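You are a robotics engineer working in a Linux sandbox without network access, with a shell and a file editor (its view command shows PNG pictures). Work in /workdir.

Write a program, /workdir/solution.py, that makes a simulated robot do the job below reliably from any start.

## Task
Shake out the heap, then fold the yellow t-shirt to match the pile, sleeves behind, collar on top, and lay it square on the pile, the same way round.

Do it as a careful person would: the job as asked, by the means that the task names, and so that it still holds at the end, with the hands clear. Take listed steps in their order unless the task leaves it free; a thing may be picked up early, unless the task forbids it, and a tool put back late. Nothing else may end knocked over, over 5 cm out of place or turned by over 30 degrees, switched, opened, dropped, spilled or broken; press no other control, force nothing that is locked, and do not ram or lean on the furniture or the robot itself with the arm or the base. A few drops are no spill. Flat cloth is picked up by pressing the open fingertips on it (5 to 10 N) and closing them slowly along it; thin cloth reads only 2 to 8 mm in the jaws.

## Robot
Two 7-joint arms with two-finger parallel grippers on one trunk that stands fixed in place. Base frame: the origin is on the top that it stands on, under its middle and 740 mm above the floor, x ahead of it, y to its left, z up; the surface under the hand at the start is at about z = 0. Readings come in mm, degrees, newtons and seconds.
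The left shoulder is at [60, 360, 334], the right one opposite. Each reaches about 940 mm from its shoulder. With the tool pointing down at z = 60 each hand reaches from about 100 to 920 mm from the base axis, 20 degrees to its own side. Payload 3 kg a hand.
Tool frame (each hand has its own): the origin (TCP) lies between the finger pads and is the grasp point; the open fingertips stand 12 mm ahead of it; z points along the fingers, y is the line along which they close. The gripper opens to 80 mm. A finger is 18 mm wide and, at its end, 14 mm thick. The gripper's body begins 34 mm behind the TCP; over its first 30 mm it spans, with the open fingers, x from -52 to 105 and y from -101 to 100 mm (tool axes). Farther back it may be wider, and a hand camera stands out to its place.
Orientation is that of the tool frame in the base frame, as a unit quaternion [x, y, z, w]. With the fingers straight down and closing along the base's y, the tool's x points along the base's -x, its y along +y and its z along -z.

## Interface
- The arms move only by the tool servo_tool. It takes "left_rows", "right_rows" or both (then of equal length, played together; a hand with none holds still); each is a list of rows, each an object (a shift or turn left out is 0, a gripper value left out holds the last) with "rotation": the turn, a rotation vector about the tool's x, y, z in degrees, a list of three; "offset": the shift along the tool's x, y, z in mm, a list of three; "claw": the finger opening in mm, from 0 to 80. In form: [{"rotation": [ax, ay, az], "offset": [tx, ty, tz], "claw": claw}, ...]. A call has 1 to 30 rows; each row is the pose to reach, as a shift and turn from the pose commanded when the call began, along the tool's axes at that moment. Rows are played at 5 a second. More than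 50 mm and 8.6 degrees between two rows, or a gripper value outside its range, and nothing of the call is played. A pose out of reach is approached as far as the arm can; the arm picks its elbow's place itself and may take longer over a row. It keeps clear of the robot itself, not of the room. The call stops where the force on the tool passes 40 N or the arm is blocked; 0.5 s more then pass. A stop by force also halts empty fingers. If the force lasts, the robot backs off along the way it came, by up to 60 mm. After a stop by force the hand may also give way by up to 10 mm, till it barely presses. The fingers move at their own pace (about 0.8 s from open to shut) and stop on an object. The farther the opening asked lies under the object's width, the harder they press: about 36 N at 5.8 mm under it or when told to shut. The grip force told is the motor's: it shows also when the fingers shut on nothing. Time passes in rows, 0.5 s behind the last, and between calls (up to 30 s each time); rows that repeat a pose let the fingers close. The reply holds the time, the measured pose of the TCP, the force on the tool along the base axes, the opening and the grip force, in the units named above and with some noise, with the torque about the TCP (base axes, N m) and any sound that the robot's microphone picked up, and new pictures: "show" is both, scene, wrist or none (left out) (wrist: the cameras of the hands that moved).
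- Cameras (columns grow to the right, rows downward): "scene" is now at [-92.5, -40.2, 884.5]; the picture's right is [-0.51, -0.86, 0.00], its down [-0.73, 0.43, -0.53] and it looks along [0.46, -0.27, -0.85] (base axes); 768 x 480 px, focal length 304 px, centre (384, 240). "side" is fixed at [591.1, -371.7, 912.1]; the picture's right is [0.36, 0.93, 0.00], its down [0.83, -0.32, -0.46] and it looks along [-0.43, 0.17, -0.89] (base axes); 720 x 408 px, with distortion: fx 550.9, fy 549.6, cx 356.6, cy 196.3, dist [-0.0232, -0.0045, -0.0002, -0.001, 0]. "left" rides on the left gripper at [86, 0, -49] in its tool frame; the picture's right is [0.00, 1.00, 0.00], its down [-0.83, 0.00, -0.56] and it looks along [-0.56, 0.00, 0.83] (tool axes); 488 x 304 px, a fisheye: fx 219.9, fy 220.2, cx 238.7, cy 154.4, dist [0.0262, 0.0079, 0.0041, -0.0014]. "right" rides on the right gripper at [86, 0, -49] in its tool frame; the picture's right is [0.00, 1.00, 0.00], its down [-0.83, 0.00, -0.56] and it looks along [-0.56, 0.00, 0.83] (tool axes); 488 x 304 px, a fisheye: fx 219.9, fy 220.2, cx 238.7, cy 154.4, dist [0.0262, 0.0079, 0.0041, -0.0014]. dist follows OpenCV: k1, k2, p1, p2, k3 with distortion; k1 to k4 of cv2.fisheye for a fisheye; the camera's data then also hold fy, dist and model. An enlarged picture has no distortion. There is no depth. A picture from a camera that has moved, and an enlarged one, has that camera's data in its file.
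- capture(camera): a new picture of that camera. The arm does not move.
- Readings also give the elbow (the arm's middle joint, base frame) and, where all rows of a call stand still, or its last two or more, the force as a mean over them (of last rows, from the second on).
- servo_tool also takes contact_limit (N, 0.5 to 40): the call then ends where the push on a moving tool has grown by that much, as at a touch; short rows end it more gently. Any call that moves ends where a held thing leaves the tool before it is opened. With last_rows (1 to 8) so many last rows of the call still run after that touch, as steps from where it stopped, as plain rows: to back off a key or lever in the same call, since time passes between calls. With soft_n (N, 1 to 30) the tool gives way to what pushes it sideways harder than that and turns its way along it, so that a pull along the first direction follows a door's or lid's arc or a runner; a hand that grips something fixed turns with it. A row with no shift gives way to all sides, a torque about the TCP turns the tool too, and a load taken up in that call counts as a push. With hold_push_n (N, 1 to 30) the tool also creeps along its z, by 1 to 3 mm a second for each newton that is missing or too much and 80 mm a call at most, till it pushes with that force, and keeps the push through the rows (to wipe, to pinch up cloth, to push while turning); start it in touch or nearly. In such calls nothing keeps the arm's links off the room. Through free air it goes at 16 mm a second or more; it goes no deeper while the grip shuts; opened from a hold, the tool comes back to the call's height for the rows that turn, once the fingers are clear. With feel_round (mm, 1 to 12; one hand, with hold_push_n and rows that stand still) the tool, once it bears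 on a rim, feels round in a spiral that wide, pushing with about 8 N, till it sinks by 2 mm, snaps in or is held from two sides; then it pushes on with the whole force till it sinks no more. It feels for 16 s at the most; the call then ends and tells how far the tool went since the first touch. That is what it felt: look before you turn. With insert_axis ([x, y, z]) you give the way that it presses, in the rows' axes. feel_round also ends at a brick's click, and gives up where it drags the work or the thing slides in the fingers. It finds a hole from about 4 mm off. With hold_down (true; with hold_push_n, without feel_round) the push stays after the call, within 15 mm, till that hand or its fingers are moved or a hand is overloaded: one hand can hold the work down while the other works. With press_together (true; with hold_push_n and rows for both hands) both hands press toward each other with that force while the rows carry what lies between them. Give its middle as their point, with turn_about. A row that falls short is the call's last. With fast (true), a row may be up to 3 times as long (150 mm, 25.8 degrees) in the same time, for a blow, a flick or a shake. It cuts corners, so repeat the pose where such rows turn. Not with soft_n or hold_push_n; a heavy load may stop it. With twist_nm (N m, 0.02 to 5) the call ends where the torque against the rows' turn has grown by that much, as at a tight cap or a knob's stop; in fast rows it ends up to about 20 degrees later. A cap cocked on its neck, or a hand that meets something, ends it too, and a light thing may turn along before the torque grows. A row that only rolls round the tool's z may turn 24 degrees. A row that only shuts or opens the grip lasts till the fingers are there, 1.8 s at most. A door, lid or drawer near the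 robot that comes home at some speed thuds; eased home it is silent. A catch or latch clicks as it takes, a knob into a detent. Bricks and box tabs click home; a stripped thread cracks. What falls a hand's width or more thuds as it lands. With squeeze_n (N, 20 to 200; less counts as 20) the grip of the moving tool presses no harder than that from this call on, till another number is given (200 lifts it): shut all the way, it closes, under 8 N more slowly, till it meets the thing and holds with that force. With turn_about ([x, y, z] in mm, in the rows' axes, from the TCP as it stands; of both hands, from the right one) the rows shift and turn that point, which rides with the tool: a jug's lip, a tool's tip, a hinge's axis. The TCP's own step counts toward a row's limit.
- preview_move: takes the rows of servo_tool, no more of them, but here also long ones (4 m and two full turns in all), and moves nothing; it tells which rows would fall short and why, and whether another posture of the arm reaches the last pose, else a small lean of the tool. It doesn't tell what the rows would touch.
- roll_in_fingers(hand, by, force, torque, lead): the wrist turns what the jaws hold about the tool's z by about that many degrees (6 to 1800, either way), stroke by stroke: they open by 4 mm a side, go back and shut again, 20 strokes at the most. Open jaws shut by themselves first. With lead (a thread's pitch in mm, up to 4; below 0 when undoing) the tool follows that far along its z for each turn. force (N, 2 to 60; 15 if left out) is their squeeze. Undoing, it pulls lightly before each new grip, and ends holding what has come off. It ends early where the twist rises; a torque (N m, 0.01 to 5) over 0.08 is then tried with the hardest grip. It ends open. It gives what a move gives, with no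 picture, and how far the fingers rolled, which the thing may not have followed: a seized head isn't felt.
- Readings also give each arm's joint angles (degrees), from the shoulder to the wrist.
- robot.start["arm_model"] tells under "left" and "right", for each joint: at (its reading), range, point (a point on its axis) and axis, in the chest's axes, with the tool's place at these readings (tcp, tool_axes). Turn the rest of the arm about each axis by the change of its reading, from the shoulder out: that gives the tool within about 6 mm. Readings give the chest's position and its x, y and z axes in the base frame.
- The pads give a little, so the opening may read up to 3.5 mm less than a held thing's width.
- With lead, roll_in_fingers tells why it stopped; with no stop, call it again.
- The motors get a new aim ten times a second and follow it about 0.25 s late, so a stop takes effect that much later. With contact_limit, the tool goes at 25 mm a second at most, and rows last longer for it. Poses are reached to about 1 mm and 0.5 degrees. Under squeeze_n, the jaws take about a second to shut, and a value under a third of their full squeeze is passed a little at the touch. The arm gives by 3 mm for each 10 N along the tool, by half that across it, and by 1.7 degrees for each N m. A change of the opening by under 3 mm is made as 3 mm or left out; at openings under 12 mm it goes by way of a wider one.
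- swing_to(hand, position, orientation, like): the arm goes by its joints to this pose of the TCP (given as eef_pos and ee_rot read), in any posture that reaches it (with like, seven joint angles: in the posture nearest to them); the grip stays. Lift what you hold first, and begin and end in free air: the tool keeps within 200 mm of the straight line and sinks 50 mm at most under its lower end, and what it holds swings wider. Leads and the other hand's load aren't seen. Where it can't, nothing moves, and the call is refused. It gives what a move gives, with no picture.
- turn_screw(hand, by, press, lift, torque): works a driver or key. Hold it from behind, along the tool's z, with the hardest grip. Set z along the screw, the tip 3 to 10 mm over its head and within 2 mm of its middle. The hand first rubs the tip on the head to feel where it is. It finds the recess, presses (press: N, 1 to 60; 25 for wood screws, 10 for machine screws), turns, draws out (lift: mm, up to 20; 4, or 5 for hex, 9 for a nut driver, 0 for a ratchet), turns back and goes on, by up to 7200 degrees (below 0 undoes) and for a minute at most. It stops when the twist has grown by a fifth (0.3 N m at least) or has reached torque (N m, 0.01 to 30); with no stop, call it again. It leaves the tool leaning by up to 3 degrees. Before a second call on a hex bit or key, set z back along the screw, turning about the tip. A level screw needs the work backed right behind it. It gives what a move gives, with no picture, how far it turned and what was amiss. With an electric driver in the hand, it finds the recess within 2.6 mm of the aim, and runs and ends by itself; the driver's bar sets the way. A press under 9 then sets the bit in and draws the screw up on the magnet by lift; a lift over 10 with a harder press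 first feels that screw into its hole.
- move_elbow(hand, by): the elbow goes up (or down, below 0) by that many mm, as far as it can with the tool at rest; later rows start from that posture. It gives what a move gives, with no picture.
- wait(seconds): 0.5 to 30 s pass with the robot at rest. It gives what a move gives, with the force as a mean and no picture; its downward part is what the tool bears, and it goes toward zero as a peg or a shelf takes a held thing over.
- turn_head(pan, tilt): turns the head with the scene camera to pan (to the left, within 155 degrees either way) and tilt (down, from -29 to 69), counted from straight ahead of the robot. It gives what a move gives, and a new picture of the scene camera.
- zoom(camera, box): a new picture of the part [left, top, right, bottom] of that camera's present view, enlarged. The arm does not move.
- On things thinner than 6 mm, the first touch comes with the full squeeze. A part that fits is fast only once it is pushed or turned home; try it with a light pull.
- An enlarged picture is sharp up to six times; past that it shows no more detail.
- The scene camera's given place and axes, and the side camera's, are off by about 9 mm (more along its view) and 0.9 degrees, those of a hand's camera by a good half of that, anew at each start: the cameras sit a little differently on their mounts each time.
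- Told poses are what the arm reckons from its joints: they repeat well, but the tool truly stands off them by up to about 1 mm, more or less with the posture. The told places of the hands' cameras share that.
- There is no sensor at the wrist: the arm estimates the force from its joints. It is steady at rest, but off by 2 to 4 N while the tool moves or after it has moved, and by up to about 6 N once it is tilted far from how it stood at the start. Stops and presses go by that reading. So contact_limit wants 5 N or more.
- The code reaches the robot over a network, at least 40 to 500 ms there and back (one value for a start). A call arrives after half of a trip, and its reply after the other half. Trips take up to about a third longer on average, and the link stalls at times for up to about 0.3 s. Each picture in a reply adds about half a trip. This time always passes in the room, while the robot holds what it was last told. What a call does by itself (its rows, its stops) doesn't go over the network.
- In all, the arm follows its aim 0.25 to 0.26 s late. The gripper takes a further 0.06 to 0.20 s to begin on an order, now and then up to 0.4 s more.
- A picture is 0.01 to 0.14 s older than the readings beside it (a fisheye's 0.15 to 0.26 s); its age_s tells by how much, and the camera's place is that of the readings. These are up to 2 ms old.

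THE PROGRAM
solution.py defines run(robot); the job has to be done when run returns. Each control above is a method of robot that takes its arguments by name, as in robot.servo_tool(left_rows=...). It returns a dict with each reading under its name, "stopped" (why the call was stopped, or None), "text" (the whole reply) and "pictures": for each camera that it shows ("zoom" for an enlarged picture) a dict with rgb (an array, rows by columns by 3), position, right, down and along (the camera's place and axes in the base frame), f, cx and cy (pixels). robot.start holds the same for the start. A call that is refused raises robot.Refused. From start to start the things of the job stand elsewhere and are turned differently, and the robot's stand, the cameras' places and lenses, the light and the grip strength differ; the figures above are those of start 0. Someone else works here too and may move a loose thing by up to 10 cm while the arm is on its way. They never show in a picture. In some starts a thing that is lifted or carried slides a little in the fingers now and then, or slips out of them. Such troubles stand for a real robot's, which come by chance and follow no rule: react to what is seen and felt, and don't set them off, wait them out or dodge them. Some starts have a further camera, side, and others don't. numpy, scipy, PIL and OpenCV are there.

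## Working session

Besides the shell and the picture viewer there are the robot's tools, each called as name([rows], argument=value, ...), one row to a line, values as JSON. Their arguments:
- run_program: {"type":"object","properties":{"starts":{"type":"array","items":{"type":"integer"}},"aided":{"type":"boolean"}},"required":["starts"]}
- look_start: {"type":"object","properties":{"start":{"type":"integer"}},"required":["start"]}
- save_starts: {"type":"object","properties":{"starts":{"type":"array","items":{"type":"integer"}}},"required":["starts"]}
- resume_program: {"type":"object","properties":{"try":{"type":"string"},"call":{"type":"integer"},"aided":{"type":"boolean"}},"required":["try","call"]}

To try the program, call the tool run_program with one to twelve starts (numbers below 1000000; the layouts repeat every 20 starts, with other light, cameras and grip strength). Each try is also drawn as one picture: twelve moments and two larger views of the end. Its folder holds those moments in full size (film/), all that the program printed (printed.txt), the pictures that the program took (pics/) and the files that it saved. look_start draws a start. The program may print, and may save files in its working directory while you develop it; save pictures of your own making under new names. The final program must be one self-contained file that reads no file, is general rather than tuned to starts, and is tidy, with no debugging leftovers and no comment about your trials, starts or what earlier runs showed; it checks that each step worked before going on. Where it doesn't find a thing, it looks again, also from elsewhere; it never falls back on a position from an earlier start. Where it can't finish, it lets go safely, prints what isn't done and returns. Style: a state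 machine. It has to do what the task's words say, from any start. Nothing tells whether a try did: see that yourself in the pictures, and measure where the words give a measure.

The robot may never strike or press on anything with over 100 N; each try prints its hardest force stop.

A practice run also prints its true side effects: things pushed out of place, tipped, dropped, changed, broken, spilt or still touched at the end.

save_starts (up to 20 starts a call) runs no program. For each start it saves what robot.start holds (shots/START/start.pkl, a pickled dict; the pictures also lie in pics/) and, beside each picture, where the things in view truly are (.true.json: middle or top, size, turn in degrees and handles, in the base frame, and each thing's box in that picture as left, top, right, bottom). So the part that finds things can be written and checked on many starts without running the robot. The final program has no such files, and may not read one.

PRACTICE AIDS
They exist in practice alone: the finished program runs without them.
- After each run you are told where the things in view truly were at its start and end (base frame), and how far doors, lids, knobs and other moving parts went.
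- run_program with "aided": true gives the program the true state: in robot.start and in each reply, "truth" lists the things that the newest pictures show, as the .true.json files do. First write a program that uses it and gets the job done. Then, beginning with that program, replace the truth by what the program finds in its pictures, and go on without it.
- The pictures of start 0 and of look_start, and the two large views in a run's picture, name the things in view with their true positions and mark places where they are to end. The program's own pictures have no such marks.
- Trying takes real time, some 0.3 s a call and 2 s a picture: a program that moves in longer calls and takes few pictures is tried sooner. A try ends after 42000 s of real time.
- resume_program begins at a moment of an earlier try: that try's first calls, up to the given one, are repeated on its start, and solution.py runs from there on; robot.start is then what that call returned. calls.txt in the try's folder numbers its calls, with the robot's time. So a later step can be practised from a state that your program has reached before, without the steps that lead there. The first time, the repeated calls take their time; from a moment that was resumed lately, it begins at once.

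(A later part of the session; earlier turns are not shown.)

```bash
cd /workdir; sed -n 1,420p dev/main.py
```

```text
"""Shake out a heaped t-shirt, fold it like those on the pile and lay it on them.

The shirt is opened by pinching, lifting, shaking and dragging it over the table. After each
such move its outline is matched with a pattern, which tells where to take hold next. Once it
lies flat and front up, both sides are folded behind it in one move, and the strip that results
is laid on the pile doubled over, collar on top.

Lengths are in mm and angles in degrees, in the base frame unless noted.
"""
import itertools
import math
import json, time  # DEV

import cv2
import numpy as np
from scipy.ndimage import gaussian_filter1d, maximum_filter1d
from scipy.optimize import least_squares
from scipy.spatial import cKDTree
from scipy.spatial.transform import Rotation
from scipy.stats import theilslopes

HANDS = ("left", "right")
BASE = {"left": np.array([60.0, 360.0]), "right": np.array([60.0, -360.0])}
REACH = (215, 778)              # distances from an arm's base at which it can pinch
WRIST = 207                     # from the TCP back to the wrist
LENS = np.array([86, 0, -49])   # the hand camera in the tool frame
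LENS_TILT = 34                  # lean of the tool that points its camera straight down
TABLE_X, TABLE_Y = (130, 595), (-735, 580)
OVER_WORK = (446, -370, 649)    # the place of the right hand's camera for a look at the shirt
HOVER, SWING_ROOM = 130, 330    # how high over the table and how far apart the hands swing
PINCH_PUSH, HELD_WIDTH = 9, 1.4
PILE_BERTH = 100                # within this of the pile, a single hand feels its way down
MIDDLE_SPAN = 122               # between the hands on the strip
APART = (13, -2)                # how the wrists lean along the line of two hands that are close together
TOE = 6                         # how far the fingers of such hands turn towards each other once lifted
DRIFT = 4                       # how far to their left the cloth then hangs

# One half of the flat shirt as (across, along), from the middle of the hem to that of the neck.
PATTERN = np.array([[0, 0], [153, 0], [158, 255], [183, 238], [238, 312], [139, 386], [53, 430],
                    [30, 417], [0, 414]], float)
HEM, FLANK, UNDERARM, CUFF, SLEEVE, SHOULDER, NECK = range(7)   # the edges between these points
EDGE_WEIGHT = np.array([1, 0.7, 2.5, 1.5, 1.2, 1.2, 1.5, 1.5])
HEM_CORNER, SLEEVE_TIP, LENGTH = PATTERN[1], PATTERN[4], PATTERN[6, 1]
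MARGIN = 22                     # how far inside an edge the cloth is pinched

FOLD_LINE = 0.46                # from the shirt's middle to the first side fold, as a part of the pile's width
STRIP_WIDTH = 0.96              # from the first side fold to the second, likewise
HALF_FOLD = 8                   # the length of cloth that the last fold takes up
OPENING = {"fold line": 40, "middle": 74}       # of the fingers for a hold, where more than one layer counts
LAID_ANGLE = {"side": 3, "ends": -38, "diagonal": -38}      # of the pattern, as a move mostly leaves it
MAX_MOVES = 40
PATIENCE = {"point": MAX_MOVES, "side": 5}      # how often in a row a hold may be used, if more than once
LOG, LIMIT = None, 115  # DEV
def say(*a): print(*a, file=LOG, flush=True)  # DEV
def ri(v): return [int(round(x)) for x in v]  # DEV


class Trouble(Exception):
    """A step did not go as it should."""


# ------------------------------------------------------------------------------------ geometry

def direction(angle):
    return np.array([math.cos(math.radians(angle)), math.sin(math.radians(angle))])


def bearing(vector):
    return math.degrees(math.atan2(vector[1], vector[0]))


def wrap(angle, middle=0):
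    return (angle - middle + 180) % 360 - 180 + middle


def turn_matrix(angle):
    return np.column_stack([direction(angle), direction(angle + 90)])


def distance(a, b):
    return float(np.linalg.norm(np.subtract(a, b)))


def leaning(lean):
    """The turn that moves the wrist of a hand that points down towards the vector lean, by its length."""
    return Rotation.from_rotvec([-lean[1], lean[0], 0], degrees=True)


def pointing_down(yaw, lean=(0, 0)):
    return leaning(lean) * Rotation.from_euler("z", yaw, degrees=True) * Rotation.from_quat([0, 1, 0, 0])


def easing(hand, wrist, height):
    """The shift of a wrist that keeps its arm from folding up too tightly or stretching out too far."""
    outward = np.subtract(wrist, BASE[hand])
    radius = np.linalg.norm(outward)
    nearest = np.interp(height, [20, 200], [305, 345])
    farthest = 88 + math.sqrt(690 ** 2 - (height - 127) ** 2)
    return (np.clip(radius, nearest, farthest) - radius) * outward / radius


def easing_lean(hand, place, height):
    shift = easing(hand, place, height)
    lean = math.degrees(math.asin(min(1, np.linalg.norm(shift) / WRIST)))
    return min(lean, np.interp(height, [20, 100], [15, 35])) * direction(bearing(shift))


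def pose_easing(hand, position, rotation):
    wrist = position - rotation.apply([0, 0, WRIST])
    return easing(hand, wrist[:2], wrist[2] - WRIST)


def raised(poses, height):
    """The poses lifted together and, once clear of the cloth, shifted to ease the arms."""
    shift = sum(pose_easing(hand, position + [0, 0, height], rotation)
                for hand, (position, rotation) in poses.items()) * np.interp(height, [35, 100], [0, 1])
    return {hand: (position + [*shift, height], rotation) for hand, (position, rotation) in poses.items()}


def pose(hand, place, height, yaw, lean=None):
    lean = easing_lean(hand, place, height) if lean is None else lean
    return np.array([*place, height], float), pointing_down(yaw, lean)


def pair(middle, height, span, heading):
    """Poses of both hands on a line; heading points from the right hand to the left."""
    half = direction(heading) * span / 2
    return {"left": pose("left", middle + half, height, heading - 180),
            "right": pose("right", middle - half, height, heading)}


def close_pair(middle, height, span, heading, ahead=0, toe=0):
    """As pair, for hands so close that they lean apart; together they lean across their line by ahead."""
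    along, pitch = direction(heading), leaning(ahead * direction(heading - 90))
    return {hand: (np.array([*(middle + side * span / 2 * along), height]),
                   pitch * pointing_down(yaw, (apart + side * toe) * along))
            for hand, side, yaw, apart in zip(HANDS, (1, -1), (heading - 180, heading), APART)}


def lean_ahead(middle, height, span, heading, toe=0):
    """The lean of a close pair, 30 degrees or as near as may be, that strains neither arm."""
    def strain(ahead):
        poses = close_pair(middle, height, span, heading, ahead, toe)
        return sum(np.linalg.norm(pose_easing(hand, *poses[hand])) for hand in HANDS) + 0.3 * abs(ahead - 30)
    return min(range(10, 47, 2), key=strain)


def can_pinch(hand, place):
    return (REACH[0] < distance(place, BASE[hand]) < REACH[1]
            and TABLE_X[0] < place[0] < TABLE_X[1] and TABLE_Y[0] < place[1] < TABLE_Y[1])


# ---------------------------------------------------------------------------------------- arms

class Arms:
    """Moves the hands to poses in the base frame and keeps the newest readings."""

    def __init__(self, robot):
        self.robot = robot
        self.readings = robot.start
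        self.shut = set()
        self.t0 = time.time()  # DEV

    def report(self, tag):  # DEV
        s = self.readings  # DEV
        say("  %-9s r%d s%.0f" % (tag, time.time() - self.t0, s["time_s"]), " ".join("%s%s w%.1f f%s q%s el%s" % (h[0], ri(s[h + "_eef_pos"]), s[h + "_grip_width"], ri(s[h + "_ft_force"]), ri(s[h + "_joint angles"][:3]), ri(s[h + "_elbow"])) for h in HANDS).replace(", ", ","), (s.get("stopped") or "")[:80])  # DEV

    def snap(self, tag):  # DEV
        rgb = self.robot.capture(camera="right")["pictures"]["right"]["rgb"]  # DEV
        cv2.imwrite(f"snap_{self.readings['time_s']:05.1f}_{tag}.jpg", rgb[::-1, 391:87:-1, ::-1])  # DEV

    def call(self, name, **arguments):
        try:
            reply = getattr(self.robot, name)(**arguments)
        except self.robot.Refused as refusal:
            raise Trouble(f"{name} was refused: {refusal}") from refusal
        if "left_eef_pos" in reply:
            self.readings = reply
            self.report(name)  # DEV
        return reply

    def pose(self, hand):
        return (np.array(self.readings[hand + "_eef_pos"], float),
                Rotation.from_quat(self.readings[hand + "_ee_rot"]))

    def holding(self):
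        return {hand for hand in self.shut if self.readings[hand + "_grip_width"] > HELD_WIDTH}

    def check_hold(self):
        if self.holding() != self.shut:
            raise Trouble("the cloth is not in the fingers")

    def play(self, steps, claws=None, may_stop=False, **options):
        """Plays steps (each a pose per hand) as rows, with the given finger opening per row."""
        for first in range(0, len(steps), 30):
            rows = {}
            for hand in steps[0]:
                origin, frame = self.pose(hand)
                rows[hand + "_rows"] = [
                    {"offset": frame.inv().apply(step[hand][0] - origin).tolist(),
                     "rotation": (frame.inv() * step[hand][1]).as_rotvec(degrees=True).tolist(),
                     **({"claw": float(claws[i])} if claws else {})}
                    for i, step in enumerate(steps[first:first + 30], first)]
            stopped = self.call("servo_tool", **rows, **options)["stopped"]
            if stopped and may_stop:
                return
            if stopped:
                raise Trouble(stopped)

    def move(self, *waypoints, stride=46, claw=None, **options):
        """Goes through the waypoints in straight lines and checks that the hands arrive."""
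        steps, last = [], {hand: self.pose(hand) for hand in waypoints[0]}
        for goal in waypoints:
            shift = {hand: goal[hand][0] - last[hand][0] for hand in goal}
            turn = {hand: (goal[hand][1] * last[hand][1].inv()).as_rotvec(degrees=True) for hand in goal}
            count = max(1, *(math.ceil(max(np.linalg.norm(shift[hand]) / stride,
                                           np.linalg.norm(turn[hand]) / 7.5)) for hand in goal))
            steps += [{hand: (last[hand][0] + shift[hand] * part,
                              Rotation.from_rotvec(turn[hand] * part, degrees=True) * last[hand][1])
                       for hand in goal} for part in np.arange(1, count + 1) / count]
            last = goal
        self.play(steps, None if claw is None else [claw] * len(steps), **options)
        if not options.get("may_stop") and any(distance(self.pose(hand)[0], last[hand][0]) > 12 for hand in last):
            say("   TEXT", self.readings["text"][:100], self.readings["text"][-200:])  # DEV
            raise Trouble("a hand fell short of its goal")

    def swing(self, hand, goal):
        """Goes to the pose by the joints, ending with the elbow up."""
        position, rotation = goal
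        side = -1 if hand == "left" else 1
        azimuth = bearing((position - rotation.apply([0, 0, WRIST]))[:2] - BASE[hand])
        roll = wrap(side * (azimuth - bearing(rotation.apply([0, 1, 0])) + 90), -45)
        posture = [side * azimuth, 0.0, 0.0, 120.0, 0.0, 60.0, float(np.clip(roll, -205, 115))]
        for _ in range(3):
            try:
                reply = self.call("swing_to", hand=hand, position=position.tolist(),
                                  orientation=rotation.as_quat().tolist(), like=posture)
            except Trouble:     # no way was found and nothing moved
                say("   no way")  # DEV
                continue
            if reply["stopped"] or distance(self.pose(hand)[0], position) > 12:
                raise Trouble(reply["stopped"] or "a hand fell short of its goal")
            return
        self.move({hand: goal})

    def shifted(self, hands, shift):
        return {hand: (self.pose(hand)[0] + shift, self.pose(hand)[1]) for hand in hands}

    def pinch(self, grips, opening, feel=0):
        """Presses the open fingertips on the cloth at these poses, or up to feel lower, and shuts them along it."""
        hover = raised(grips, HOVER)
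        room = max(0, SWING_ROOM - distance(grips["left"][0], grips["right"][0])) if "left" in grips else 0
        self.swing("right", (hover["right"][0] + [0.2 * room, -room, 0], hover["right"][1]))
        if "left" in grips:
            self.swing("left", hover["left"])
        self.move(hover, *(raised(grips, height) for height in (60, 33, 21)), claw=opening)
        if feel:
            self.move(self.shifted(grips, [0, 0, -feel]), stride=4, contact_limit=6, may_stop=True)
        self.shut = set(grips)
        claws = [opening] * (10 if feel else 4) + [0]
        self.play([self.shifted(grips, 0)] * len(claws), claws, hold_push_n=PINCH_PUSH + 2 * bool(feel), may_stop=True)
        self.play([self.shifted(grips, [0, 0, 3])], [0], may_stop=True)    # frees cloth wedged under a fingertip
        self.check_hold()

    def pull_taut(self, middle, height, heading, longest, slack):
        """Moves the hands apart until the cloth resists; returns their distance less the slack."""
        self.move(pair(middle, height, longest, heading), stride=10, contact_limit=5, may_stop=True)
        self.check_hold()
        span = distance(self.pose("left")[0], self.pose("right")[0]) - slack
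        self.move(pair(middle, height, span, heading))
        return span

    def shake(self):
        jerks = [(55, 0, 45)] * 2 + [(-55, 0, -35)] * 2
        self.play([self.shifted(self.shut, shift) for shift in jerks * 2 + [0] * 3], fast=True)
        self.check_hold()

    def release(self, hands, opening=45, slant=(0, 0)):
        """Opens the fingers and draws them up out of the cloth, at first on this slant."""
        self.shut -= set(hands)
        steps = [raised(self.shifted(hands, [*np.multiply(slant, min(height, 35)), 0]), height)
                 for height in (0, 12, 35, 60, 85, 105)]
        self.play(steps, [opening] * len(steps))

    def left_swivel(self):
        """How far the left upper arm is twisted, which takes its elbow out towards the wall."""
        return abs(self.readings["left_joint angles"][2])

    def park_left(self):
        """Takes the left hand out of the way, to where its upper arm stands upright and can untwist."""
        parked = pose("left", (590, 300), 300, -90)
        if self.left_swivel() > 60:
            self.call("move_elbow", hand="left", by=150)
        if self.left_swivel() > 90:
            self.move({"left": parked})
        if self.left_swivel() > 60 or distance(self.pose("left")[0], parked[0]) > 12:
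            self.swing("left", parked)

    def photograph(self, lens, yaw=0, tilt=0):
        """A picture from the right hand's camera, brought to the place lens."""
        rotation = pointing_down(yaw, direction(yaw) * (LENS_TILT + tilt))
        self.swing("right", (np.array(lens, float) - rotation.apply(LENS), rotation))
        self.call("wait", seconds=0.5)
        return self.call("zoom", camera="right", box=[130, 30, 350, 230])["pictures"]["zoom"]


# -------------------------------------------------------------------------------------- vision

class Camera:
    """A picture from the hand camera, corrected for the error of its mount (shift and turn)."""

    def __init__(self, picture, error):
        axes = np.array([picture["right"], picture["down"], picture["along"]], float)
        self.rgb = picture["rgb"]
        self.position = np.array(picture["position"]) + error[:3] @ axes
        self.axes = Rotation.from_rotvec(error[3:], degrees=True).as_matrix() @ axes
        self.focal = picture["f"]
        self.centre = np.array([picture["cx"], picture["cy"]]) - 0.5

    def rays(self, pixels):
        rays = np.column_stack([(pixels - self.centre) / self.focal, np.ones(len(pixels))]) @ self.axes
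        return rays / np.linalg.norm(rays, axis=1, keepdims=True)

    def pixels(self, points):
        local = (points - self.position) @ self.axes.T
        return (local[..., :2] / local[..., 2:] * self.focal + self.centre).astype(np.float32)


def mount_error(pictures):
    """The error of the camera's mount at which the rays to features seen in two pictures meet."""
    sift, features, matches = cv2.SIFT_create(600, contrastThreshold=0.02), [], []
    for picture in pictures:
        grey = cv2.createCLAHE(3, (4, 4)).apply(cv2.cvtColor(picture["rgb"], cv2.COLOR_RGB2GRAY))
        points, marks = sift.detectAndCompute(grey[:int(0.92 * len(grey))], None)   # above the fingers
        features.append((np.array([point.pt for point in points]), marks))
    for i, (here, these) in enumerate(features):
        for j, (there, those) in enumerate(features[:i]):
            if min(len(here), len(there)) > 1:
                good = [a for a, b in cv2.BFMatcher().knnMatch(these, those, k=2) if a.distance < 0.75 * b.distance]
                matches.append((i, j, here[[a.queryIdx for a in good]], there[[a.trainIdx for a in good]]))

    def residuals(error, tolerance):
        cameras = [Camera(picture, error) for picture in pictures]
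        terms = [error / [8, 8, 12, 1, 1, 1]]
        for i, j, here, there in matches:
            a, b, base = cameras[i].rays(here), cameras[j].rays(there), cameras[j].position - cameras[i].position
            gap = np.cross(a, b) @ base * cameras[i].focal / np.sqrt(
                (np.cross(a, base) ** 2).sum(1) + (np.cross(b, base) ** 2).sum(1))
            terms.append(np.sign(gap) * tolerance * np.sqrt(np.log1p((gap / tolerance) ** 2)))
        return np.concatenate(terms)

    error = np.zeros(6)
    for tolerance in (4, 1, 0.5):
        error = least_squares(residuals, error, args=(tolerance,)).x
    return error


class TopView:
    """A picture redrawn as a map of the plane at some height."""
    CELL = 1.5

    def __init__(self, camera, height):
        self.origin = np.array([700, camera.position[1] + 400])
        self.rgb = self.resample(camera, height)
        self.colour = cv2.GaussianBlur(self.rgb, (0, 0), 1.0).astype(np.float32) + 4
        x, y = np.moveaxis(self.places, -1, 0)
        self.on_table = (x > TABLE_X[0]) & (x < TABLE_X[1]) & (y > TABLE_Y[0]) & (y < TABLE_Y[1]) & self.rgb.any(2)

    def resample(self, camera, height):
        self.places = self.origin - self.CELL * np.moveaxis(np.mgrid[:420, :534], 0, -1)
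        pixels = camera.pixels(np.dstack([self.places, np.full(self.places.shape[:2], height)]))
        return cv2.remap(camera.rgb, pixels, None, cv2.INTER_LINEAR)

    def yellow(self):
        red, green, blue = np.moveaxis(self.colour, -1, 0)
        mask = ((blue < 0.52 * green) & (green > 0.52 * red) & (green < red) & (red > 35)).astype(np.uint8)
        if mask.any():      # deep shadows in warm light are less yellow than the shirt
            mask[blue / green > np.median((blue / green)[mask > 0]) + 0.15] = 0
        broad = cv2.morphologyEx(mask, cv2.MORPH_OPEN, np.ones((13, 1)))   # not the table's narrow trim
        mask = np.where(self.places[..., 0] > TABLE_X[1] - 10, broad, mask)
        return mask * (self.places[..., 1] > TABLE_Y[0])

    def shirt(self):
        return Outline.largest(self, self.yellow())

    def top_of_pile(self):
        """The largest patch of one colour that is neither the table nor the shirt."""
        tint = np.log(self.colour[..., [0, 2]] / self.colour[..., 1:2])
        free = self.on_table & (cv2.dilate(self.yellow(), np.ones((7, 7))) == 0)
        from_table = np.linalg.norm(tint - np.median(tint[free], 0), axis=2)
        patch = Outline.largest(self, free & (from_table > 0.35))
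        if patch is None:
            return None
        from_own = np.linalg.norm(tint - np.median(tint[patch.mask], 0), axis=2)
        return Outline.largest(self, free & (from_own < from_table))


class Outline:
    """A patch in a top view, with its edge as evenly spaced points, counterclockwise, and outward normals."""
    STEP = 3

    @classmethod
    def largest(cls, view, mask):
        mask = cv2.morphologyEx(mask.astype(np.uint8), cv2.MORPH_OPEN, np.ones((3, 3)))
        mask = cv2.morphologyEx(mask, cv2.MORPH_CLOSE, np.ones((3, 3)))
        contour = max(cv2.findContours(mask, cv2.RETR_EXTERNAL, cv2.CHAIN_APPROX_NONE)[0],
                      key=cv2.contourArea, default=None)
        if contour is None or cv2.contourArea(contour) * view.CELL ** 2 < 6000:
            return None
        return cls(view, contour, mask)

    def __init__(self, view, contour, coloured):
        self.view = view
        self.mask = cv2.drawContours(np.zeros_like(coloured), [contour], 0, 1, -1) > 0
        self.points = view.places[self.mask]
        self.area = len(self.points) * view.CELL ** 2
        self.print_points = view.places[self.mask & (coloured == 0)]
        edge = gaussian_filter1d(view.places[contour[:, 0, 1], contour[:, 0, 0]], 2, axis=0, mode="wrap")
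        if cv2.contourArea(edge.astype(np.float32), True) < 0:
            edge = edge[::-1]
```

```bash
cd /workdir; sed -n 420,760p dev/main.py
```

```text
            edge = edge[::-1]
        edge = np.vstack([edge, edge[0]])
        walked = np.append(0, np.cumsum(np.linalg.norm(np.diff(edge, axis=0), axis=1)))
        self.edge = np.column_stack([np.interp(np.arange(0, walked[-1], self.STEP), walked, axis) for axis in edge.T])
        tangent = np.roll(self.edge, -2, 0) - np.roll(self.edge, 2, 0)
        self.normals = tangent[:, ::-1] * [1, -1] / (np.linalg.norm(tangent, axis=1, keepdims=True) + 1e-9)

    def corners(self, inset):
        """The pointed places of the edge, sharpest first: (tip, place to pinch, bluntness)."""
        radius, found = 40, []
        near = cKDTree(self.points).query_ball_point(self.edge, radius)
        bluntness = np.array([len(inside) for inside in near]) * self.view.CELL ** 2 / (math.pi * radius ** 2)
        for i in np.argsort(bluntness):
            tip = self.edge[i]
            if bluntness[i] < 0.45 and all(distance(tip, other[0]) > 45 for other in found):
                inward = bearing(self.points[near[i]].mean(0) - tip)
                found.append((tip, tip + inset * direction(inward), bluntness[i]))
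        return found

    def foothold(self, place, yaw, opening):
        """The place nearest to this one at which both open fingertips stand well on the cloth."""
        near = self.points[np.linalg.norm(self.points - place, axis=1) < 28]
        cloth, edge = cKDTree(self.points), cKDTree(self.edge)
        for shift in (-1, 0, 1):
            tips = near + shift * (opening / 2 + 7) * direction(yaw + 90)
            near = near[(cloth.query(tips)[0] < self.view.CELL) & (edge.query(tips)[0] > 7)]
        return min(near, key=lambda point: distance(point, place), default=place)

    def walk(self, index, length):
        """The point of the edge so far counterclockwise from the one with this index."""
        return self.edge[(index + round(length / self.STEP)) % len(self.edge)]

    def bend(self, index, reach):
        """How far the edge turns here, seen over the length reach either way; convex is positive."""
        here = self.walk(index, 0)
        return wrap(bearing(self.walk(index, reach) - here) - bearing(here - self.walk(index, -reach)))

    def inside(self, index, length):
        """A place to pinch beside the edge, so far from this index; None where the edge is not straight."""
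        chord = self.walk(index, length + 18) - self.walk(index, length - 18)
        if np.linalg.norm(chord) < 33:
            return None
        return self.walk(index, length) + MARGIN * direction(bearing(chord) + 90)

    def neckline(self, facing):
        """The indices of the two horns between which the neckline opens towards the bearing facing."""
        bends = np.array([self.bend(index, 12) for index in range(len(self.edge))])
        horns = np.nonzero((bends > 22) & (bends == maximum_filter1d(bends, 9, mode="wrap")))[0]
        outermost, found = (self.edge @ direction(facing)).max(), []
        for first, second in itertools.permutations(horns, 2):
            chord = self.edge[second] - self.edge[first]
            between = np.roll(self.edge, -first, 0)[:(second - first) % len(self.edge) + 1]
            depth = (between - between[0]) @ direction(bearing(chord) + 90)
            if (82 < np.linalg.norm(chord) < 122 and len(between) * self.STEP < 140
                    and abs(wrap(bearing(chord) - 90 - facing)) < 45 and 3.5 < depth[len(depth) // 2] < 36
                    and depth.min() > -4.5 and (between @ direction(facing)).max() > outermost - 45):
                found.append((bends[first] + bends[second], first, second))
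        return max(found)[1:] if found else None

    def square_corner(self, facing):
        """The index of the corner that stands out most towards the bearing facing, if it is about square."""
        outermost = int((self.edge @ direction(facing)).argmax())
        index = max(range(outermost - 5, outermost + 6), key=lambda near: self.bend(near, 21))
        return index if 48 < self.bend(index, 21) < 125 else None

    def cut_off(self):
        """Whether the patch reaches the side of the picture."""
        unseen = ~self.view.rgb.any(2)
        unseen[:, [0, -1]] = True
        return (unseen & (cv2.dilate(self.mask.astype(np.uint8), np.ones((7, 7))) > 0)).any()

    def showing_print(self):
        return len(self.print_points) * self.view.CELL ** 2 > 300


class Match:
    """The place of the pattern that agrees best with an outline, and which of its edges agree."""

    def __init__(self, outline, expected_angle=None):
        points, normals, labels = [], [], []
        for side in (1, -1):
            for edge, (a, b) in enumerate(zip(PATTERN, PATTERN[1:])):
                count = round(distance(a, b) / 5)
                points += [(a + (b - a) * (i + 0.5) / count) * [side, 1] for i in range(count)]
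                normals += [direction(bearing(b - a) - 90) * [side, 1]] * count
                labels += [(side, edge)] * count
        self.points, self.normals = np.array(points), np.array(normals)
        self.sides, self.edges = np.array(labels).T
        self.weights = EDGE_WEIGHT[self.edges]
        self.outline, self.expected_angle = outline, expected_angle
        self.tree = cKDTree(np.column_stack([outline.edge, outline.normals * 16]))
        guesses = sorted((self.vote(angle) for angle in range(0, 360, 4)), key=lambda guess: -guess[0])
        self.score, self.angle, self.origin, self.agrees = max(
            (self.refine(angle, origin) for _, angle, origin in guesses[:40]), key=lambda fit: fit[0])

    def vote(self, angle, cell=6, cells=200):
        turn, edge = turn_matrix(angle), self.outline.edge[::2]
        i, k = np.nonzero(self.outline.normals[::2] @ turn @ self.normals.T > 0.95)
        corner = edge.mean(0) - cell * cells / 2
        index = np.clip((edge[i] - self.points[k] @ turn.T - corner) // cell, 0, cells - 1).astype(int)
        votes = np.bincount(index @ [cells, 1], self.weights[k], cells ** 2).reshape(cells, cells)
        votes = cv2.GaussianBlur(votes, (0, 0), 1.2)
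        best = np.unravel_index(votes.argmax(), votes.shape)
        return votes[best], angle, corner + (np.array(best) + 0.5) * cell

    def refine(self, angle, origin):
        for tolerance in (14, 12, 10, 9, 8, 8, 8):
            turn = turn_matrix(angle)
            points, normals = self.points @ turn.T + origin, self.normals @ turn.T
            gaps, nearest = self.tree.query(np.column_stack([points, normals * 16]))
            weights = self.weights * np.exp(-(gaps / tolerance) ** 2)
            middle = points.mean(0)
            levers = ((points - middle) * normals[:, ::-1]) @ [1, -1] * math.radians(1)
            slopes = np.column_stack([normals, levers])
            misses = ((self.outline.edge[nearest] - points) * normals).sum(1)
            step = np.linalg.solve(slopes.T * weights @ slopes + np.diag([0.5, 0.5, 1.5]), slopes.T * weights @ misses)
            angle, origin = angle + step[2], turn_matrix(step[2]) @ (origin - middle) + middle + step[:2]
        agrees = np.exp(-(gaps / 12) ** 4)
        hem_clear = all(agrees[(self.edges == edge) & (self.sides == side)].mean() > least
                        for edge, least in ((HEM, 0.7), (FLANK, 0.3)) for side in (1, -1))
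        as_expected = int(self.expected_angle is not None and abs(wrap(angle - self.expected_angle)) < 22)
        return 5 * agrees @ self.weights + 250 * (hem_clear + as_expected), angle, origin, agrees

    def place(self, point, side=1):
        return turn_matrix(self.angle) @ np.multiply(point, [side, 1]) + self.origin

    def local(self, place, side=1):
        return (place - self.origin) @ turn_matrix(self.angle) * [side, 1]

    def share(self, edge, side=1):
        """The part of this edge of the pattern that lies on the outline."""
        return self.agrees[(self.edges == edge) & (self.sides == side)].mean()

    def inside_edge(self, across, along):
        """A place to pinch where the outline crosses this line of the pattern near its hem or shoulder."""
        edge = self.local(self.outline.edge)
        crossing = edge[(np.abs(edge[:, 0] - across) < 2.5) & (np.abs(edge[:, 1] - along) < 35), 1]
        if not len(crossing):
            return None
        return self.place([across, crossing.mean() + math.copysign(MARGIN, LENGTH / 2 - along)])

    def trusted(self):
        return self.score > 700


class Oblong:
    """The rectangle round a folded garment; heading points from its collar to its other end."""

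    def __init__(self, outline):
        _, sides, angle = cv2.minAreaRect(outline.edge.astype(np.float32))
        self.heading = angle if sides[0] > sides[1] else angle + 90
        along = outline.points @ direction(self.heading)
        if (along < along.min() + 14).sum() > (along > along.max() - 14).sum():   # the collar end is notched
            self.heading += 180
        edge, normals = outline.edge @ turn_matrix(self.heading), outline.normals @ turn_matrix(self.heading)
        flanks = [edge[normals[:, 1] * side > 0.95] for side in (1, -1)]
        slopes = [np.polyfit(*flank.T, 1)[0] if len(flank) > 10 else 0 for flank in flanks]
        self.heading = wrap(self.heading + math.degrees(np.mean(slopes)))
        turn = turn_matrix(self.heading)
        self.local = outline.points @ turn
        low, high = self.local.min(0), self.local.max(0)
        self.length, self.width = high - low + outline.view.CELL
        self.middle = turn @ (low + high) / 2
        self.local -= (low + high) / 2
        self.fill = outline.area / (self.length * self.width)

    def place(self, along, across=0):
        return self.middle + turn_matrix(self.heading) @ [along, across]

    def covers(self, places, margin):
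        local = (places - self.middle) @ turn_matrix(self.heading)
        return (np.abs(local) < np.array([self.length, self.width]) / 2 + margin).all(-1)

    def flanks(self, from_collar):
        """Where the two long edges lie, so far from the collar end."""
        across = self.local[np.abs(self.local[:, 0] + self.length / 2 - from_collar) < 8, 1]
        return np.array([across.min(), across.max()]) if len(across) else np.zeros(2)


# ----------------------------------------------------------------------------------------- job

class Job:
    """The state machine: each state does one step and returns the next state."""

    def __init__(self, robot):
        self.arms = Arms(robot)
        self.error = np.zeros(6)    # of the hand camera's mount
        self.pile = None
        self.pile_height = 0.0
        self.pile_edge = 0.0        # the least y of the pile
        self.border = 0.0           # the y at which the free part of the table ends
        self.outline = None         # of the shirt, as last seen
        self.hold = None            # the name of the hold that the next move takes
        self.grips = None           # its places: left and right, or right alone
        self.history = []           # the holds of the moves made so far
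        self.misses = 0             # tries in a row that did not get through
        self.undone = "the shirt is not shaken out"
        self.looks = 0  # DEV

    def run(self):
        state = self.survey
        while state is not None:
            say(state.__name__.upper())  # DEV
            try:
                state = state()
            except Trouble as trouble:
                print(f"{state.__name__}: {trouble}")
                say("TROUBLE", trouble)  # DEV
                self.misses += 1
                state = self.recover if self.misses < 8 else self.give_up
        if self.undone:
            print("Not done:", self.undone)

    # ---- looking

    def view(self, lens, yaw, height):
        self.arms.park_left()
        view = TopView(Camera(self.arms.photograph(lens, yaw), self.error), height)
        self.keep(view)  # DEV
        return view

    def keep(self, view):  # DEV
        self.looks += 1  # DEV
        cv2.imwrite(f"top_{self.looks:02d}.png", view.rgb[:, :, ::-1])  # DEV
        truth = self.arms.readings.get("truth", [])  # DEV
        json.dump({"origin": view.origin.tolist(), "truth": truth, "time": self.arms.readings["time_s"]}, open(f"top_{self.looks:02d}.json", "w"))  # DEV
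        say("look", self.looks, [([ri(c) for c in t["own_corners"]], ri(t["neck"]), t["lies_open"], t["top_z"]) for t in truth if "own_corners" in t])  # DEV

    def find_pile(self):
        """Measures the pile from two places; its top is at the height at which both views agree."""
        self.arms.park_left()
        for lens in ((410, 40, 560), (410, 200, 520), (410, -150, 620), OVER_WORK):
            outline = TopView(Camera(self.arms.photograph(lens, -90), self.error), self.pile_height).top_of_pile()
            if outline is not None:
                break
        else:
            raise Trouble("the pile is not to be seen")
        x, y = outline.points.mean(0)
        cameras = [Camera(self.arms.photograph((x + shift, y - 40, 480), -90), self.error) for shift in (-60, 60)]
        for _ in range(2):
            outlines = [TopView(camera, self.pile_height).top_of_pile() for camera in cameras]
            if None in outlines:
                raise Trouble("the pile is not to be seen")
            offset = outlines[0].points[:, 0].mean() - outlines[1].points[:, 0].mean()
            apart = cameras[1].position[0] - cameras[0].position[0]
            self.pile_height += (cameras[0].position[2] - self.pile_height) * offset / (offset + apart)
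        self.pile = Oblong(TopView(cameras[1], self.pile_height).top_of_pile())
        self.pile_edge = outlines[0].points[:, 1].min()
        self.border = float(np.clip(self.pile_edge, -130, -70))
        say("pile", self.pile.middle.round(1), "%.1f %.0f x %.0f h %.1f" % (self.pile.heading + 90, self.pile.length, self.pile.width, self.pile_height), self.border, [t for t in self.arms.readings.get("truth", []) if "teal" in t["name"]])  # DEV

    def find_shirt(self):
        """Looks over the free part of the table and, if the shirt is not all there, farther to the left."""
        parts = []
        for lens, yaw in ((OVER_WORK, 0), ((410, -20, 620), -90), ((410, 200, 520), -90)):
            outline = self.view(lens, yaw, 5).shirt()
            if outline is not None and not (outline.cut_off() and outline.points[:, 1].mean() > lens[1]):
                return outline
            parts += [outline] if outline else []
        if not parts:
            raise Trouble("the shirt is not to be seen")
        return max(parts, key=lambda part: part.area)

    def survey(self):
        """Calibrates the hand camera and finds the pile."""
        self.arms.park_left()
        views = [(OVER_WORK, 0, 0), ((446, -370, 600), 90, 0), ((446, -370, 600), -90, 0),
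                 ((560, -400, 450), 0, 21), ((330, -250, 480), 0, -18)]
        self.error = mount_error([self.arms.photograph(*view) for view in views])
        say("mount", self.error.round(2).tolist())  # DEV
        self.find_pile()
        return self.inspect

    def inspect(self):
        """Looks at the shirt and chooses the next move."""
        if len(self.history) >= MAX_MOVES:
            return self.give_up
        self.outline = self.find_shirt()
        for self.hold, self.grips, state in self.options():
            patience = PATIENCE.get(self.hold, 1)
            if self.history[-patience:] != [self.hold] * patience:
                say("   ->", self.hold, [ri(g) for g in self.grips])  # DEV
                if time.time() - self.arms.t0 > 60 * (LIMIT + 12 * (state == self.fold_sides) + 30 * (state == self.lay_on_pile) + 15 * (self.history[-1:] == ['middle'])): return None  # DEV
                return state
        raise Trouble("the shirt lies out of reach")

    def can_hold(self, left, right):
        return (left is not None and right is not None and can_pinch("left", left) and can_pinch("right", right)
                and not self.pile.covers(np.array([left, right]), 40).any()
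                and distance(left, right) > 230 and distance(left, BASE["right"]) > 225
                and 15 < wrap(bearing(left - right), 90) < 155)

    def options(self):
        """The moves that the shirt allows as it lies, best first: (hold, places to pinch, state)."""
        outline, last = self.outline, self.history[-1] if self.history else None
        corners = outline.corners(inset=24 + 7 * min(self.misses, 3))
        on_pile = outline.points[self.pile.covers(outline.points, -35)]
        if len(on_pile) > 1000:
            yield "point", (min(on_pile, key=lambda place: distance(place, self.pile.place(-70, -60))),), self.drag_out
        if last == "fold line":
            yield from self.strip_options()
        if last in ("side", "ends") and outline.area > 100000:
            yield from self.landmark_options()
        match = Match(outline, LAID_ANGLE.get(last))
        say("   match %d angle %d" % (match.score, wrap(match.angle)), ri(match.origin), [[round(float(match.share(e, s)), 1) for e in range(7)] for s in (1, -1)], "print", len(outline.print_points) * 2.25, "area", outline.area)  # DEV
        json.dump([match.score, match.angle, match.origin.tolist()], open(f"fit_{self.looks:02d}.json", "w"))  # DEV
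        if match.trusted():
            yield from (option for option in self.pattern_options(match, corners) if self.can_hold(*option[1]))
        ends = [(a, b) for a in corners for b in corners if self.can_hold(a[1], b[1]) and distance(a[0], b[0]) > 350]
        if last == "point" and ends:
            a, b = max(ends, key=lambda end: distance(end[0][0], end[1][0]) - 500 * (end[0][2] + end[1][2]))
            yield "ends", (a[1], b[1]), self.spread

        def standing_out(tip):      # what hung lowest in the last move is a sleeve or a corner of the hem
            offset = tip - outline.points.mean(0)
            return np.linalg.norm(offset) if last is None else offset @ direction(-90 if last == "point" else 0)

        tips = sorted(corners, key=lambda corner: 500 * corner[2] - standing_out(corner[0]))
        places = [place for _, place, _ in tips if can_pinch("right", place)]
        places = [place for place in places if not self.pile.covers(place, PILE_BERTH)] or places
        if places:
            yield "point", (places[self.misses // 2 % len(places)],), self.drag_out

    def pattern_options(self, match, corners):
        def hem_corner(side):
            """It may lie drawn back along the flank, so a miss in that direction counts for less."""
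            misses = [np.linalg.norm((match.local(tip, side) - HEM_CORNER) * [1, 0.5]) for tip, _, _ in corners]
            return corners[np.argmin(misses)][1] if min(misses, default=math.inf) < 100 else None

        def sleeve_tip(side):
            across, along = np.reshape([match.local(tip, side) for tip, _, _ in corners], (-1, 2)).T
            outward = np.where((along > 160) & (along < LENGTH), across, 0)
            return corners[outward.argmax()][1] if outward.max(initial=0) > HEM_CORNER[0] + 25 else None

        def shoulder(across):
            return match.inside_edge(across, np.interp(across, PATTERN[6:3:-1, 0], PATTERN[6:3:-1, 1]))

        for across in range(135, 60, -10):
            yield "side", (shoulder(across), hem_corner(1)), self.turn_over
        if abs(wrap(match.angle)) < 45:
            yield "side", (sleeve_tip(1), hem_corner(1)), self.turn_over
```

```bash
cd /workdir; sed -n 760,1100p dev/main.py
```

```text
            yield "side", (sleeve_tip(1), hem_corner(1)), self.turn_over
        for side in (1, -1):
            yield "diagonal", (sleeve_tip(side), hem_corner(-side)), self.spread
        for side in (1, -1):
            yield "sleeves", (sleeve_tip(side), sleeve_tip(-side)), self.spread

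    def landmark_options(self):
        """The shirt lies open, collar to the left: holds are measured from its neckline and far hem corner."""
        outline = self.outline
        horns = outline.neckline(90)
        if horns is None:
            return
        corner = outline.square_corner(bearing(outline.points.mean(0) - outline.edge[list(horns)].mean(0)) + 50)
        say("   landmarks", horns, corner, "print", len(outline.print_points) * 2.25, "area", outline.area)  # DEV
        if corner is None:
            return
        hold, across, state = (("fold line", FOLD_LINE * self.pile.width, self.fold_sides) if outline.showing_print()
                               else ("side", 120, self.turn_over))
        grips = outline.inside(horns[0], (44 - across) / 0.89), outline.inside(corner, across - 150)
        if self.can_hold(*grips) and 386 - 0.6 * across < distance(*grips) < 390:
            yield hold, grips, state

    def strip_options(self):
        """Both sides are folded in: a neat strip is taken across its middle."""
        strip = Oblong(self.outline)
        flanks = np.array([strip.flanks(level) for level in np.linspace(70, strip.length - 35, 7)])
        widths, horns = np.ptp(flanks, axis=1), self.outline.neckline(strip.heading + 180)
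        collar = None if horns is None else (self.outline.edge[list(horns)].mean(0) - strip.middle) @ direction(strip.heading + 90)
        say("   strip %.0f x %.0f heading %.0f fill %.2f collar %s" % (strip.length, strip.width, strip.heading, strip.fill, collar), ri(strip.middle), flanks.round().tolist())  # DEV
        if strip.length > LENGTH - 8 and widths.min() > self.pile.width - 35 and strip.width < self.pile.width + 25:
            level = self.pile.length + HALF_FOLD
            middle = strip.place(level - strip.length / 2, strip.flanks(level).mean())
            half = direction(strip.heading + 90) * MIDDLE_SPAN / 2
            if can_pinch("left", middle + half) and can_pinch("right", middle - half):
                yield "middle", (middle + half, middle - half), self.lay_on_pile

    # ---- moving the cloth

    def opening(self):
        """Wider after each pinch that has failed."""
        return min(OPENING.get(self.hold, 34) + 5 * min(self.misses, 2), 79)

    def take(self, lift_to, height, heading):
        """Pinches the two grips and lifts them over the place lift_to."""
        left, right = self.grips
        begin = wrap(bearing(left - right), 90)
        yaws = np.array([begin - 180, min(begin, bearing(right - BASE["right"]) + 195)])
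        leans = [np.zeros(2), np.zeros(2)]
        if left[1] > self.border - 110:     # keeps the gripper's body off the pile
            yaws[0], leans[0] = -90, direction(-90) * 12
        if distance(right, BASE["right"]) < 295:
            yaws[1], leans[1] = bearing(right - BASE["right"]), easing_lean("right", right, 60)
        left, right = places = [self.outline.foothold(place, yaw, self.opening()) for place, yaw in zip(self.grips, yaws)]
        span, begin = distance(left, right), wrap(bearing(left - right), 90)
        say("   foothold", ri(left - self.grips[0]), ri(right - self.grips[1]), "yaws", ri(yaws))  # DEV
        self.arms.pinch({hand: pose(hand, place, 0, yaw, lean)
                         for hand, place, yaw, lean in zip(HANDS, places, yaws, leans)}, self.opening())
        waypoints = [self.arms.shifted(HANDS, [0, 0, 25])]
        for part, level in ((0.1, 110), (0.35, 0.5 * height), (0.7, 0.8 * height), (1, height)):
            middle = (left + right) / 2 * (1 - part) + np.multiply(lift_to, part)
            half = direction(begin + (heading - begin) * part) * span / 2
            turned = yaws * (1 - part) + np.array([heading - 180, heading]) * part
            waypoints.append({"left": pose("left", middle + half, level, turned[0]),
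                              "right": pose("right", middle - half, level, turned[1])})
        self.arms.move(*waypoints)
        self.arms.check_hold()

    def moved(self):
        self.history.append(self.hold)
        self.misses = 0
        return self.inspect

    def drag_down(self, span, start_x, height, end):
        """Lays the hanging cloth out by drawing it over the table towards the robot."""
        begin = np.array([start_x, end[1]])
        slope = [pair(begin + (end - begin) * part, height + (24 - height) * min(1, 1.06 * part), span, 95 + 5 * part)
                 for part in np.linspace(0, 1, 15)]
        self.arms.move(slope[0], slope[0], *slope)
        self.arms.check_hold()
        self.arms.release(HANDS)

    def drag_out(self):
        """Lifts the shirt by one point, shakes it out and lays it down lengthwise."""
        place, = self.grips
        yaw = bearing(place - BASE["right"])
        place = self.outline.foothold(place, yaw, self.opening())
        floor = self.pile_height + 50 if self.pile.covers(place, PILE_BERTH) else 0
        grip = pose("right", place, floor, yaw, easing_lean("right", place, 60))
        self.arms.pinch({"right": grip}, self.opening(), feel=floor)
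        self.arms.move(self.arms.shifted(["right"], [0, 0, 30 + 2.5 * floor]),
                       {"right": pose("right", (410, 0.8 * place[1] - 110), 220 + 2.5 * floor, 0)},
                       {"right": pose("right", (420, -560), 560, 0)})
        self.arms.shake()
        self.trail_right()
        return self.moved()

    def trail_right(self):
        self.arms.move({"right": pose("right", (420, -625), 530, 0)},
                       {"right": pose("right", (420, self.border - 85), 40, 0)})
        self.arms.release(["right"])

    def spread(self):
        """Lifts the shirt by two corners, pulls them taut, shakes it and lays it out."""
        middle = np.array([450.0, self.border - 275])
        self.take(middle, 440, 90)
        span = self.arms.pull_taut(middle, 440, 90, longest=505, slack=12)
        self.arms.shake()
        if span > 400:
            self.drag_down(span, 625, 350, np.array([255, self.border - 35 - span / 2]))
        else:
            self.drag_down(span, 625, 400, np.array([260, middle[1] - 40]))
        return self.moved()

    def turn_over(self):
        """Lifts the shirt by its far side and lays it flat, other face up."""
        middle = np.array([420.0, self.border - 305])
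        self.take(middle, 435, 90)
        span = self.arms.pull_taut(middle, 435, 90, longest=388, slack=6)
        self.arms.shake()
        self.drag_down(span, 640, 410, np.array([235, middle[1]]))
        self.undone = "the shirt is not folded"
        return self.moved()

    def fold_sides(self):
        """Folds both sides behind the shirt, which lies front up.

        Lifted along one fold line, that side hangs behind it. The other side is laid on the
        table, and the body is then laid back over it.
        """
        heading, width = 119, STRIP_WIDTH * self.pile.width
        outward = direction(heading - 90)
        end = np.array([430, min(-292, self.pile_edge - 238)]) + outward * (width / 2 - 9)
        to_flank, to_tip = FOLD_LINE * self.pile.width + np.array([HEM_CORNER[0], SLEEVE_TIP[0]]) - 3
        flank = to_flank - 2 * width + 2     # where the free flank has to lie, from the end
        begin = end + outward * (flank + 1.7 * (to_tip + 15 - to_flank))
        clear = begin + [-70, -70]
        self.take(clear, to_tip + 60, 105)
        span = self.arms.pull_taut(clear, to_tip + 60, 105, longest=395, slack=5)
        self.arms.shake()
        turn = flank - (to_flank - width) - 8
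        path = [(turn * (1 - part), 22 + (width - 22) * (1 - part) + 30 * math.sin(math.pi * part))
                for part in np.linspace(0, 1, 9)]
        top = pair(begin, to_tip + 15, span, heading)
        waypoints = [pair(end + outward * shift, height, span, heading)
                     for shift, height in [(flank - 8, to_flank), path[0], *path]]
        for poses in waypoints:     # keeps the gripper's body off the pile
            position, rotation = poses["left"]
            lean = np.interp(position[2], [40, 120], [10, 0]) * direction(heading + 180)
            poses["left"] = position, leaning(lean) * rotation
        self.arms.move(pair(begin, to_tip + 45, span, heading), top, top, top, *waypoints, stride=30)
        self.arms.check_hold()
        self.arms.release(HANDS, 30)
        self.undone = "the shirt is not folded in half and laid on the pile"
        return self.moved()

    def lay_on_pile(self):
        """Lifts the strip across its middle, so that it hangs doubled, and draws it onto the pile, collar on top."""
        self.find_pile()
        left, right = self.grips
        self.arms.pinch(close_pair((left + right) / 2, 0, MIDDLE_SPAN, bearing(left - right)), self.opening())
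        self.carry_to_pile()
        self.arms.release(HANDS, 30, 0.7 * direction(self.pile.heading))
        self.moved()
        return self.check_pile

    def carry_to_pile(self):
        left, right = self.grips
        begin, middle = bearing(left - right), (left + right) / 2
        pile, top, heading = self.pile, self.pile_height + 11, self.pile.heading + 90
        ridge = self.opening() / 2 - 7      # how far the cloth in the jaws reaches beyond the TCP
        hang, toe = pile.length + HALF_FOLD - ridge, TOE
        lift = [close_pair(middle, height, MIDDLE_SPAN, begin, 0, toe * min(1, height / 100)) for height in (40, 80, 130)]
        middle = middle + direction(begin + 15) * 30
        self.arms.move(*lift, close_pair(middle, hang + 15, MIDDLE_SPAN, begin, 0, toe), stride=25)
        self.arms.check_hold()
        self.arms.snap("hang")  # DEV

        near, far = -pile.length / 2 - 25, pile.length / 2 - ridge - 3
        over = pile.place(near, -DRIFT)
        ahead = lean_ahead(over, top + hang, MIDDLE_SPAN, heading, toe)
        if self.arms.left_swivel() > 25:
            self.arms.call("move_elbow", hand="left", by=100)
        for parts in ((0.2, 0.4), (0.55,), (0.7,), (0.85,), (1, 1, 1)):
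            self.arms.move(*(close_pair(middle + (over - middle) * part, hang + 15 + top * min(1, 2 * part), MIDDLE_SPAN,
                                        begin + (heading - begin) * min(1, 1.3 * part), ahead * part ** 2, toe)
                             for part in parts), stride=30)
        self.arms.check_hold()
        self.arms.snap("over")  # DEV
        for angle in np.radians([8, 22, 36, 50, 64, 78, 90]):      # in short calls, or the left elbow swings out
            place = pile.place(near + (far - near) * math.sin(angle), -DRIFT)
            height = top + 33 + (hang - 48) * math.cos(angle)
            ahead = lean_ahead(place, height, MIDDLE_SPAN, heading, toe)
            self.arms.move(close_pair(place, height, MIDDLE_SPAN, heading, ahead, toe), stride=30)
        self.arms.check_hold()
        self.arms.snap("down")  # DEV

    def check_pile(self):
        """Measures the folded shirt against the pile; one that is not neat is folded anew."""
        x, y = self.pile.middle
        flaw = self.flaw(self.view((x, y - 40, 480), -90, self.pile_height + 29))
        self.arms.photograph((x + 20, y - 260, 300), -90, 10)  # DEV
        say("flaw", flaw)  # DEV
        self.undone = flaw and f"the folded shirt {flaw}"
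        return self.inspect if flaw and len(self.history) < MAX_MOVES - 15 else None

    def flaw(self, view):
        """What is wrong with the shirt on the pile, or None."""
        outline, pile = view.shirt(), self.pile
        if outline is None or view.top_of_pile() is not None:
            return "does not cover the pile"
        edge = (outline.edge - pile.middle) @ turn_matrix(pile.heading)
        normals = outline.normals @ turn_matrix(pile.heading)
        ways = np.array([[-1, 0], [1, 0], [0, -1], [0, 1]])
        beyond = edge @ ways.T - np.abs(ways) @ [pile.length + 8, pile.width + 8] / 2
        outermost, usual, bulges = beyond.max(0), [], []
        for way, heights in zip(ways, beyond.T):
            side = (normals @ way > 0.7) & (heights > heights.max() - 60)
            along, heights = edge[side] @ way[::-1], heights[side]
            usual.append(np.median(heights))
            bulges.append((heights - np.polyval(theilslopes(heights, along)[:2], along)).max())
        horns = outline.neckline(pile.heading + 180)
        say("final outermost", ri(outermost), "usual", ri(usual), "bulges", ri(bulges), "fill %.2f" % (outline.area / np.ptp(edge, axis=0).prod()), "collar", horns and ri(edge[list(horns)].mean(0)))  # DEV
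        if np.abs([outermost, usual]).max() > 21 or (outermost - usual).max() > 19:
            return "is not square on the pile"
        if np.abs(outermost.reshape(2, 2).sum(1)).max() > 21:
            return "is not of the pile's size"
        if max(bulges[1:]) > 13:    # the collar end is not straight
            return "has a part that sticks out"
        middle = (usual[3] - usual[2]) / 2
        if horns is None or abs(edge[list(horns), 1].mean() - middle) > 20 or not outline.showing_print():
            return "does not show its collar in the middle on top"
        return None

    # ---- trouble

    def recover(self):
        """Puts down what the hands still hold, on the free part of the table, and looks again."""
        arms = self.arms
        holding = arms.holding()
        keeper = "right" if "right" in holding else "left" if holding else None
        if keeper and arms.pose(keeper)[0][2] < 80:
            keeper = None
        free = [hand for hand in HANDS if hand != keeper]
        low = [hand for hand in free if arms.pose(hand)[0][2] < HOVER - 20]
        arms.shut -= set(free)
        arms.move(arms.shifted(free, 0), arms.shifted(free, 0), claw=45, may_stop=True)
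        if low:
            arms.release(low)
        if keeper == "right":
            arms.park_left()
            arms.move({"right": pose("right", (420, arms.pose("right")[0][1]), 500, 0)})
            self.trail_right()
            self.history.append("point")
        elif keeper == "left":
            arms.swing("right", pose("right", (400, -640), 400, 0))
            arms.move({"left": pose("left", (400, -220), 450, -90)}, {"left": pose("left", (380, -320), 60, -90)})
            arms.release(["left"])
        return self.inspect if self.pile else self.survey

    def give_up(self):
        """Lets go where the hands are."""
        try:
            self.arms.release(HANDS)
        except Trouble as trouble:
            print("letting go:", trouble)
        return None


def run(robot):
    global LOG; LOG = open("log.txt", "w")  # DEV
    Job(robot).run()
```

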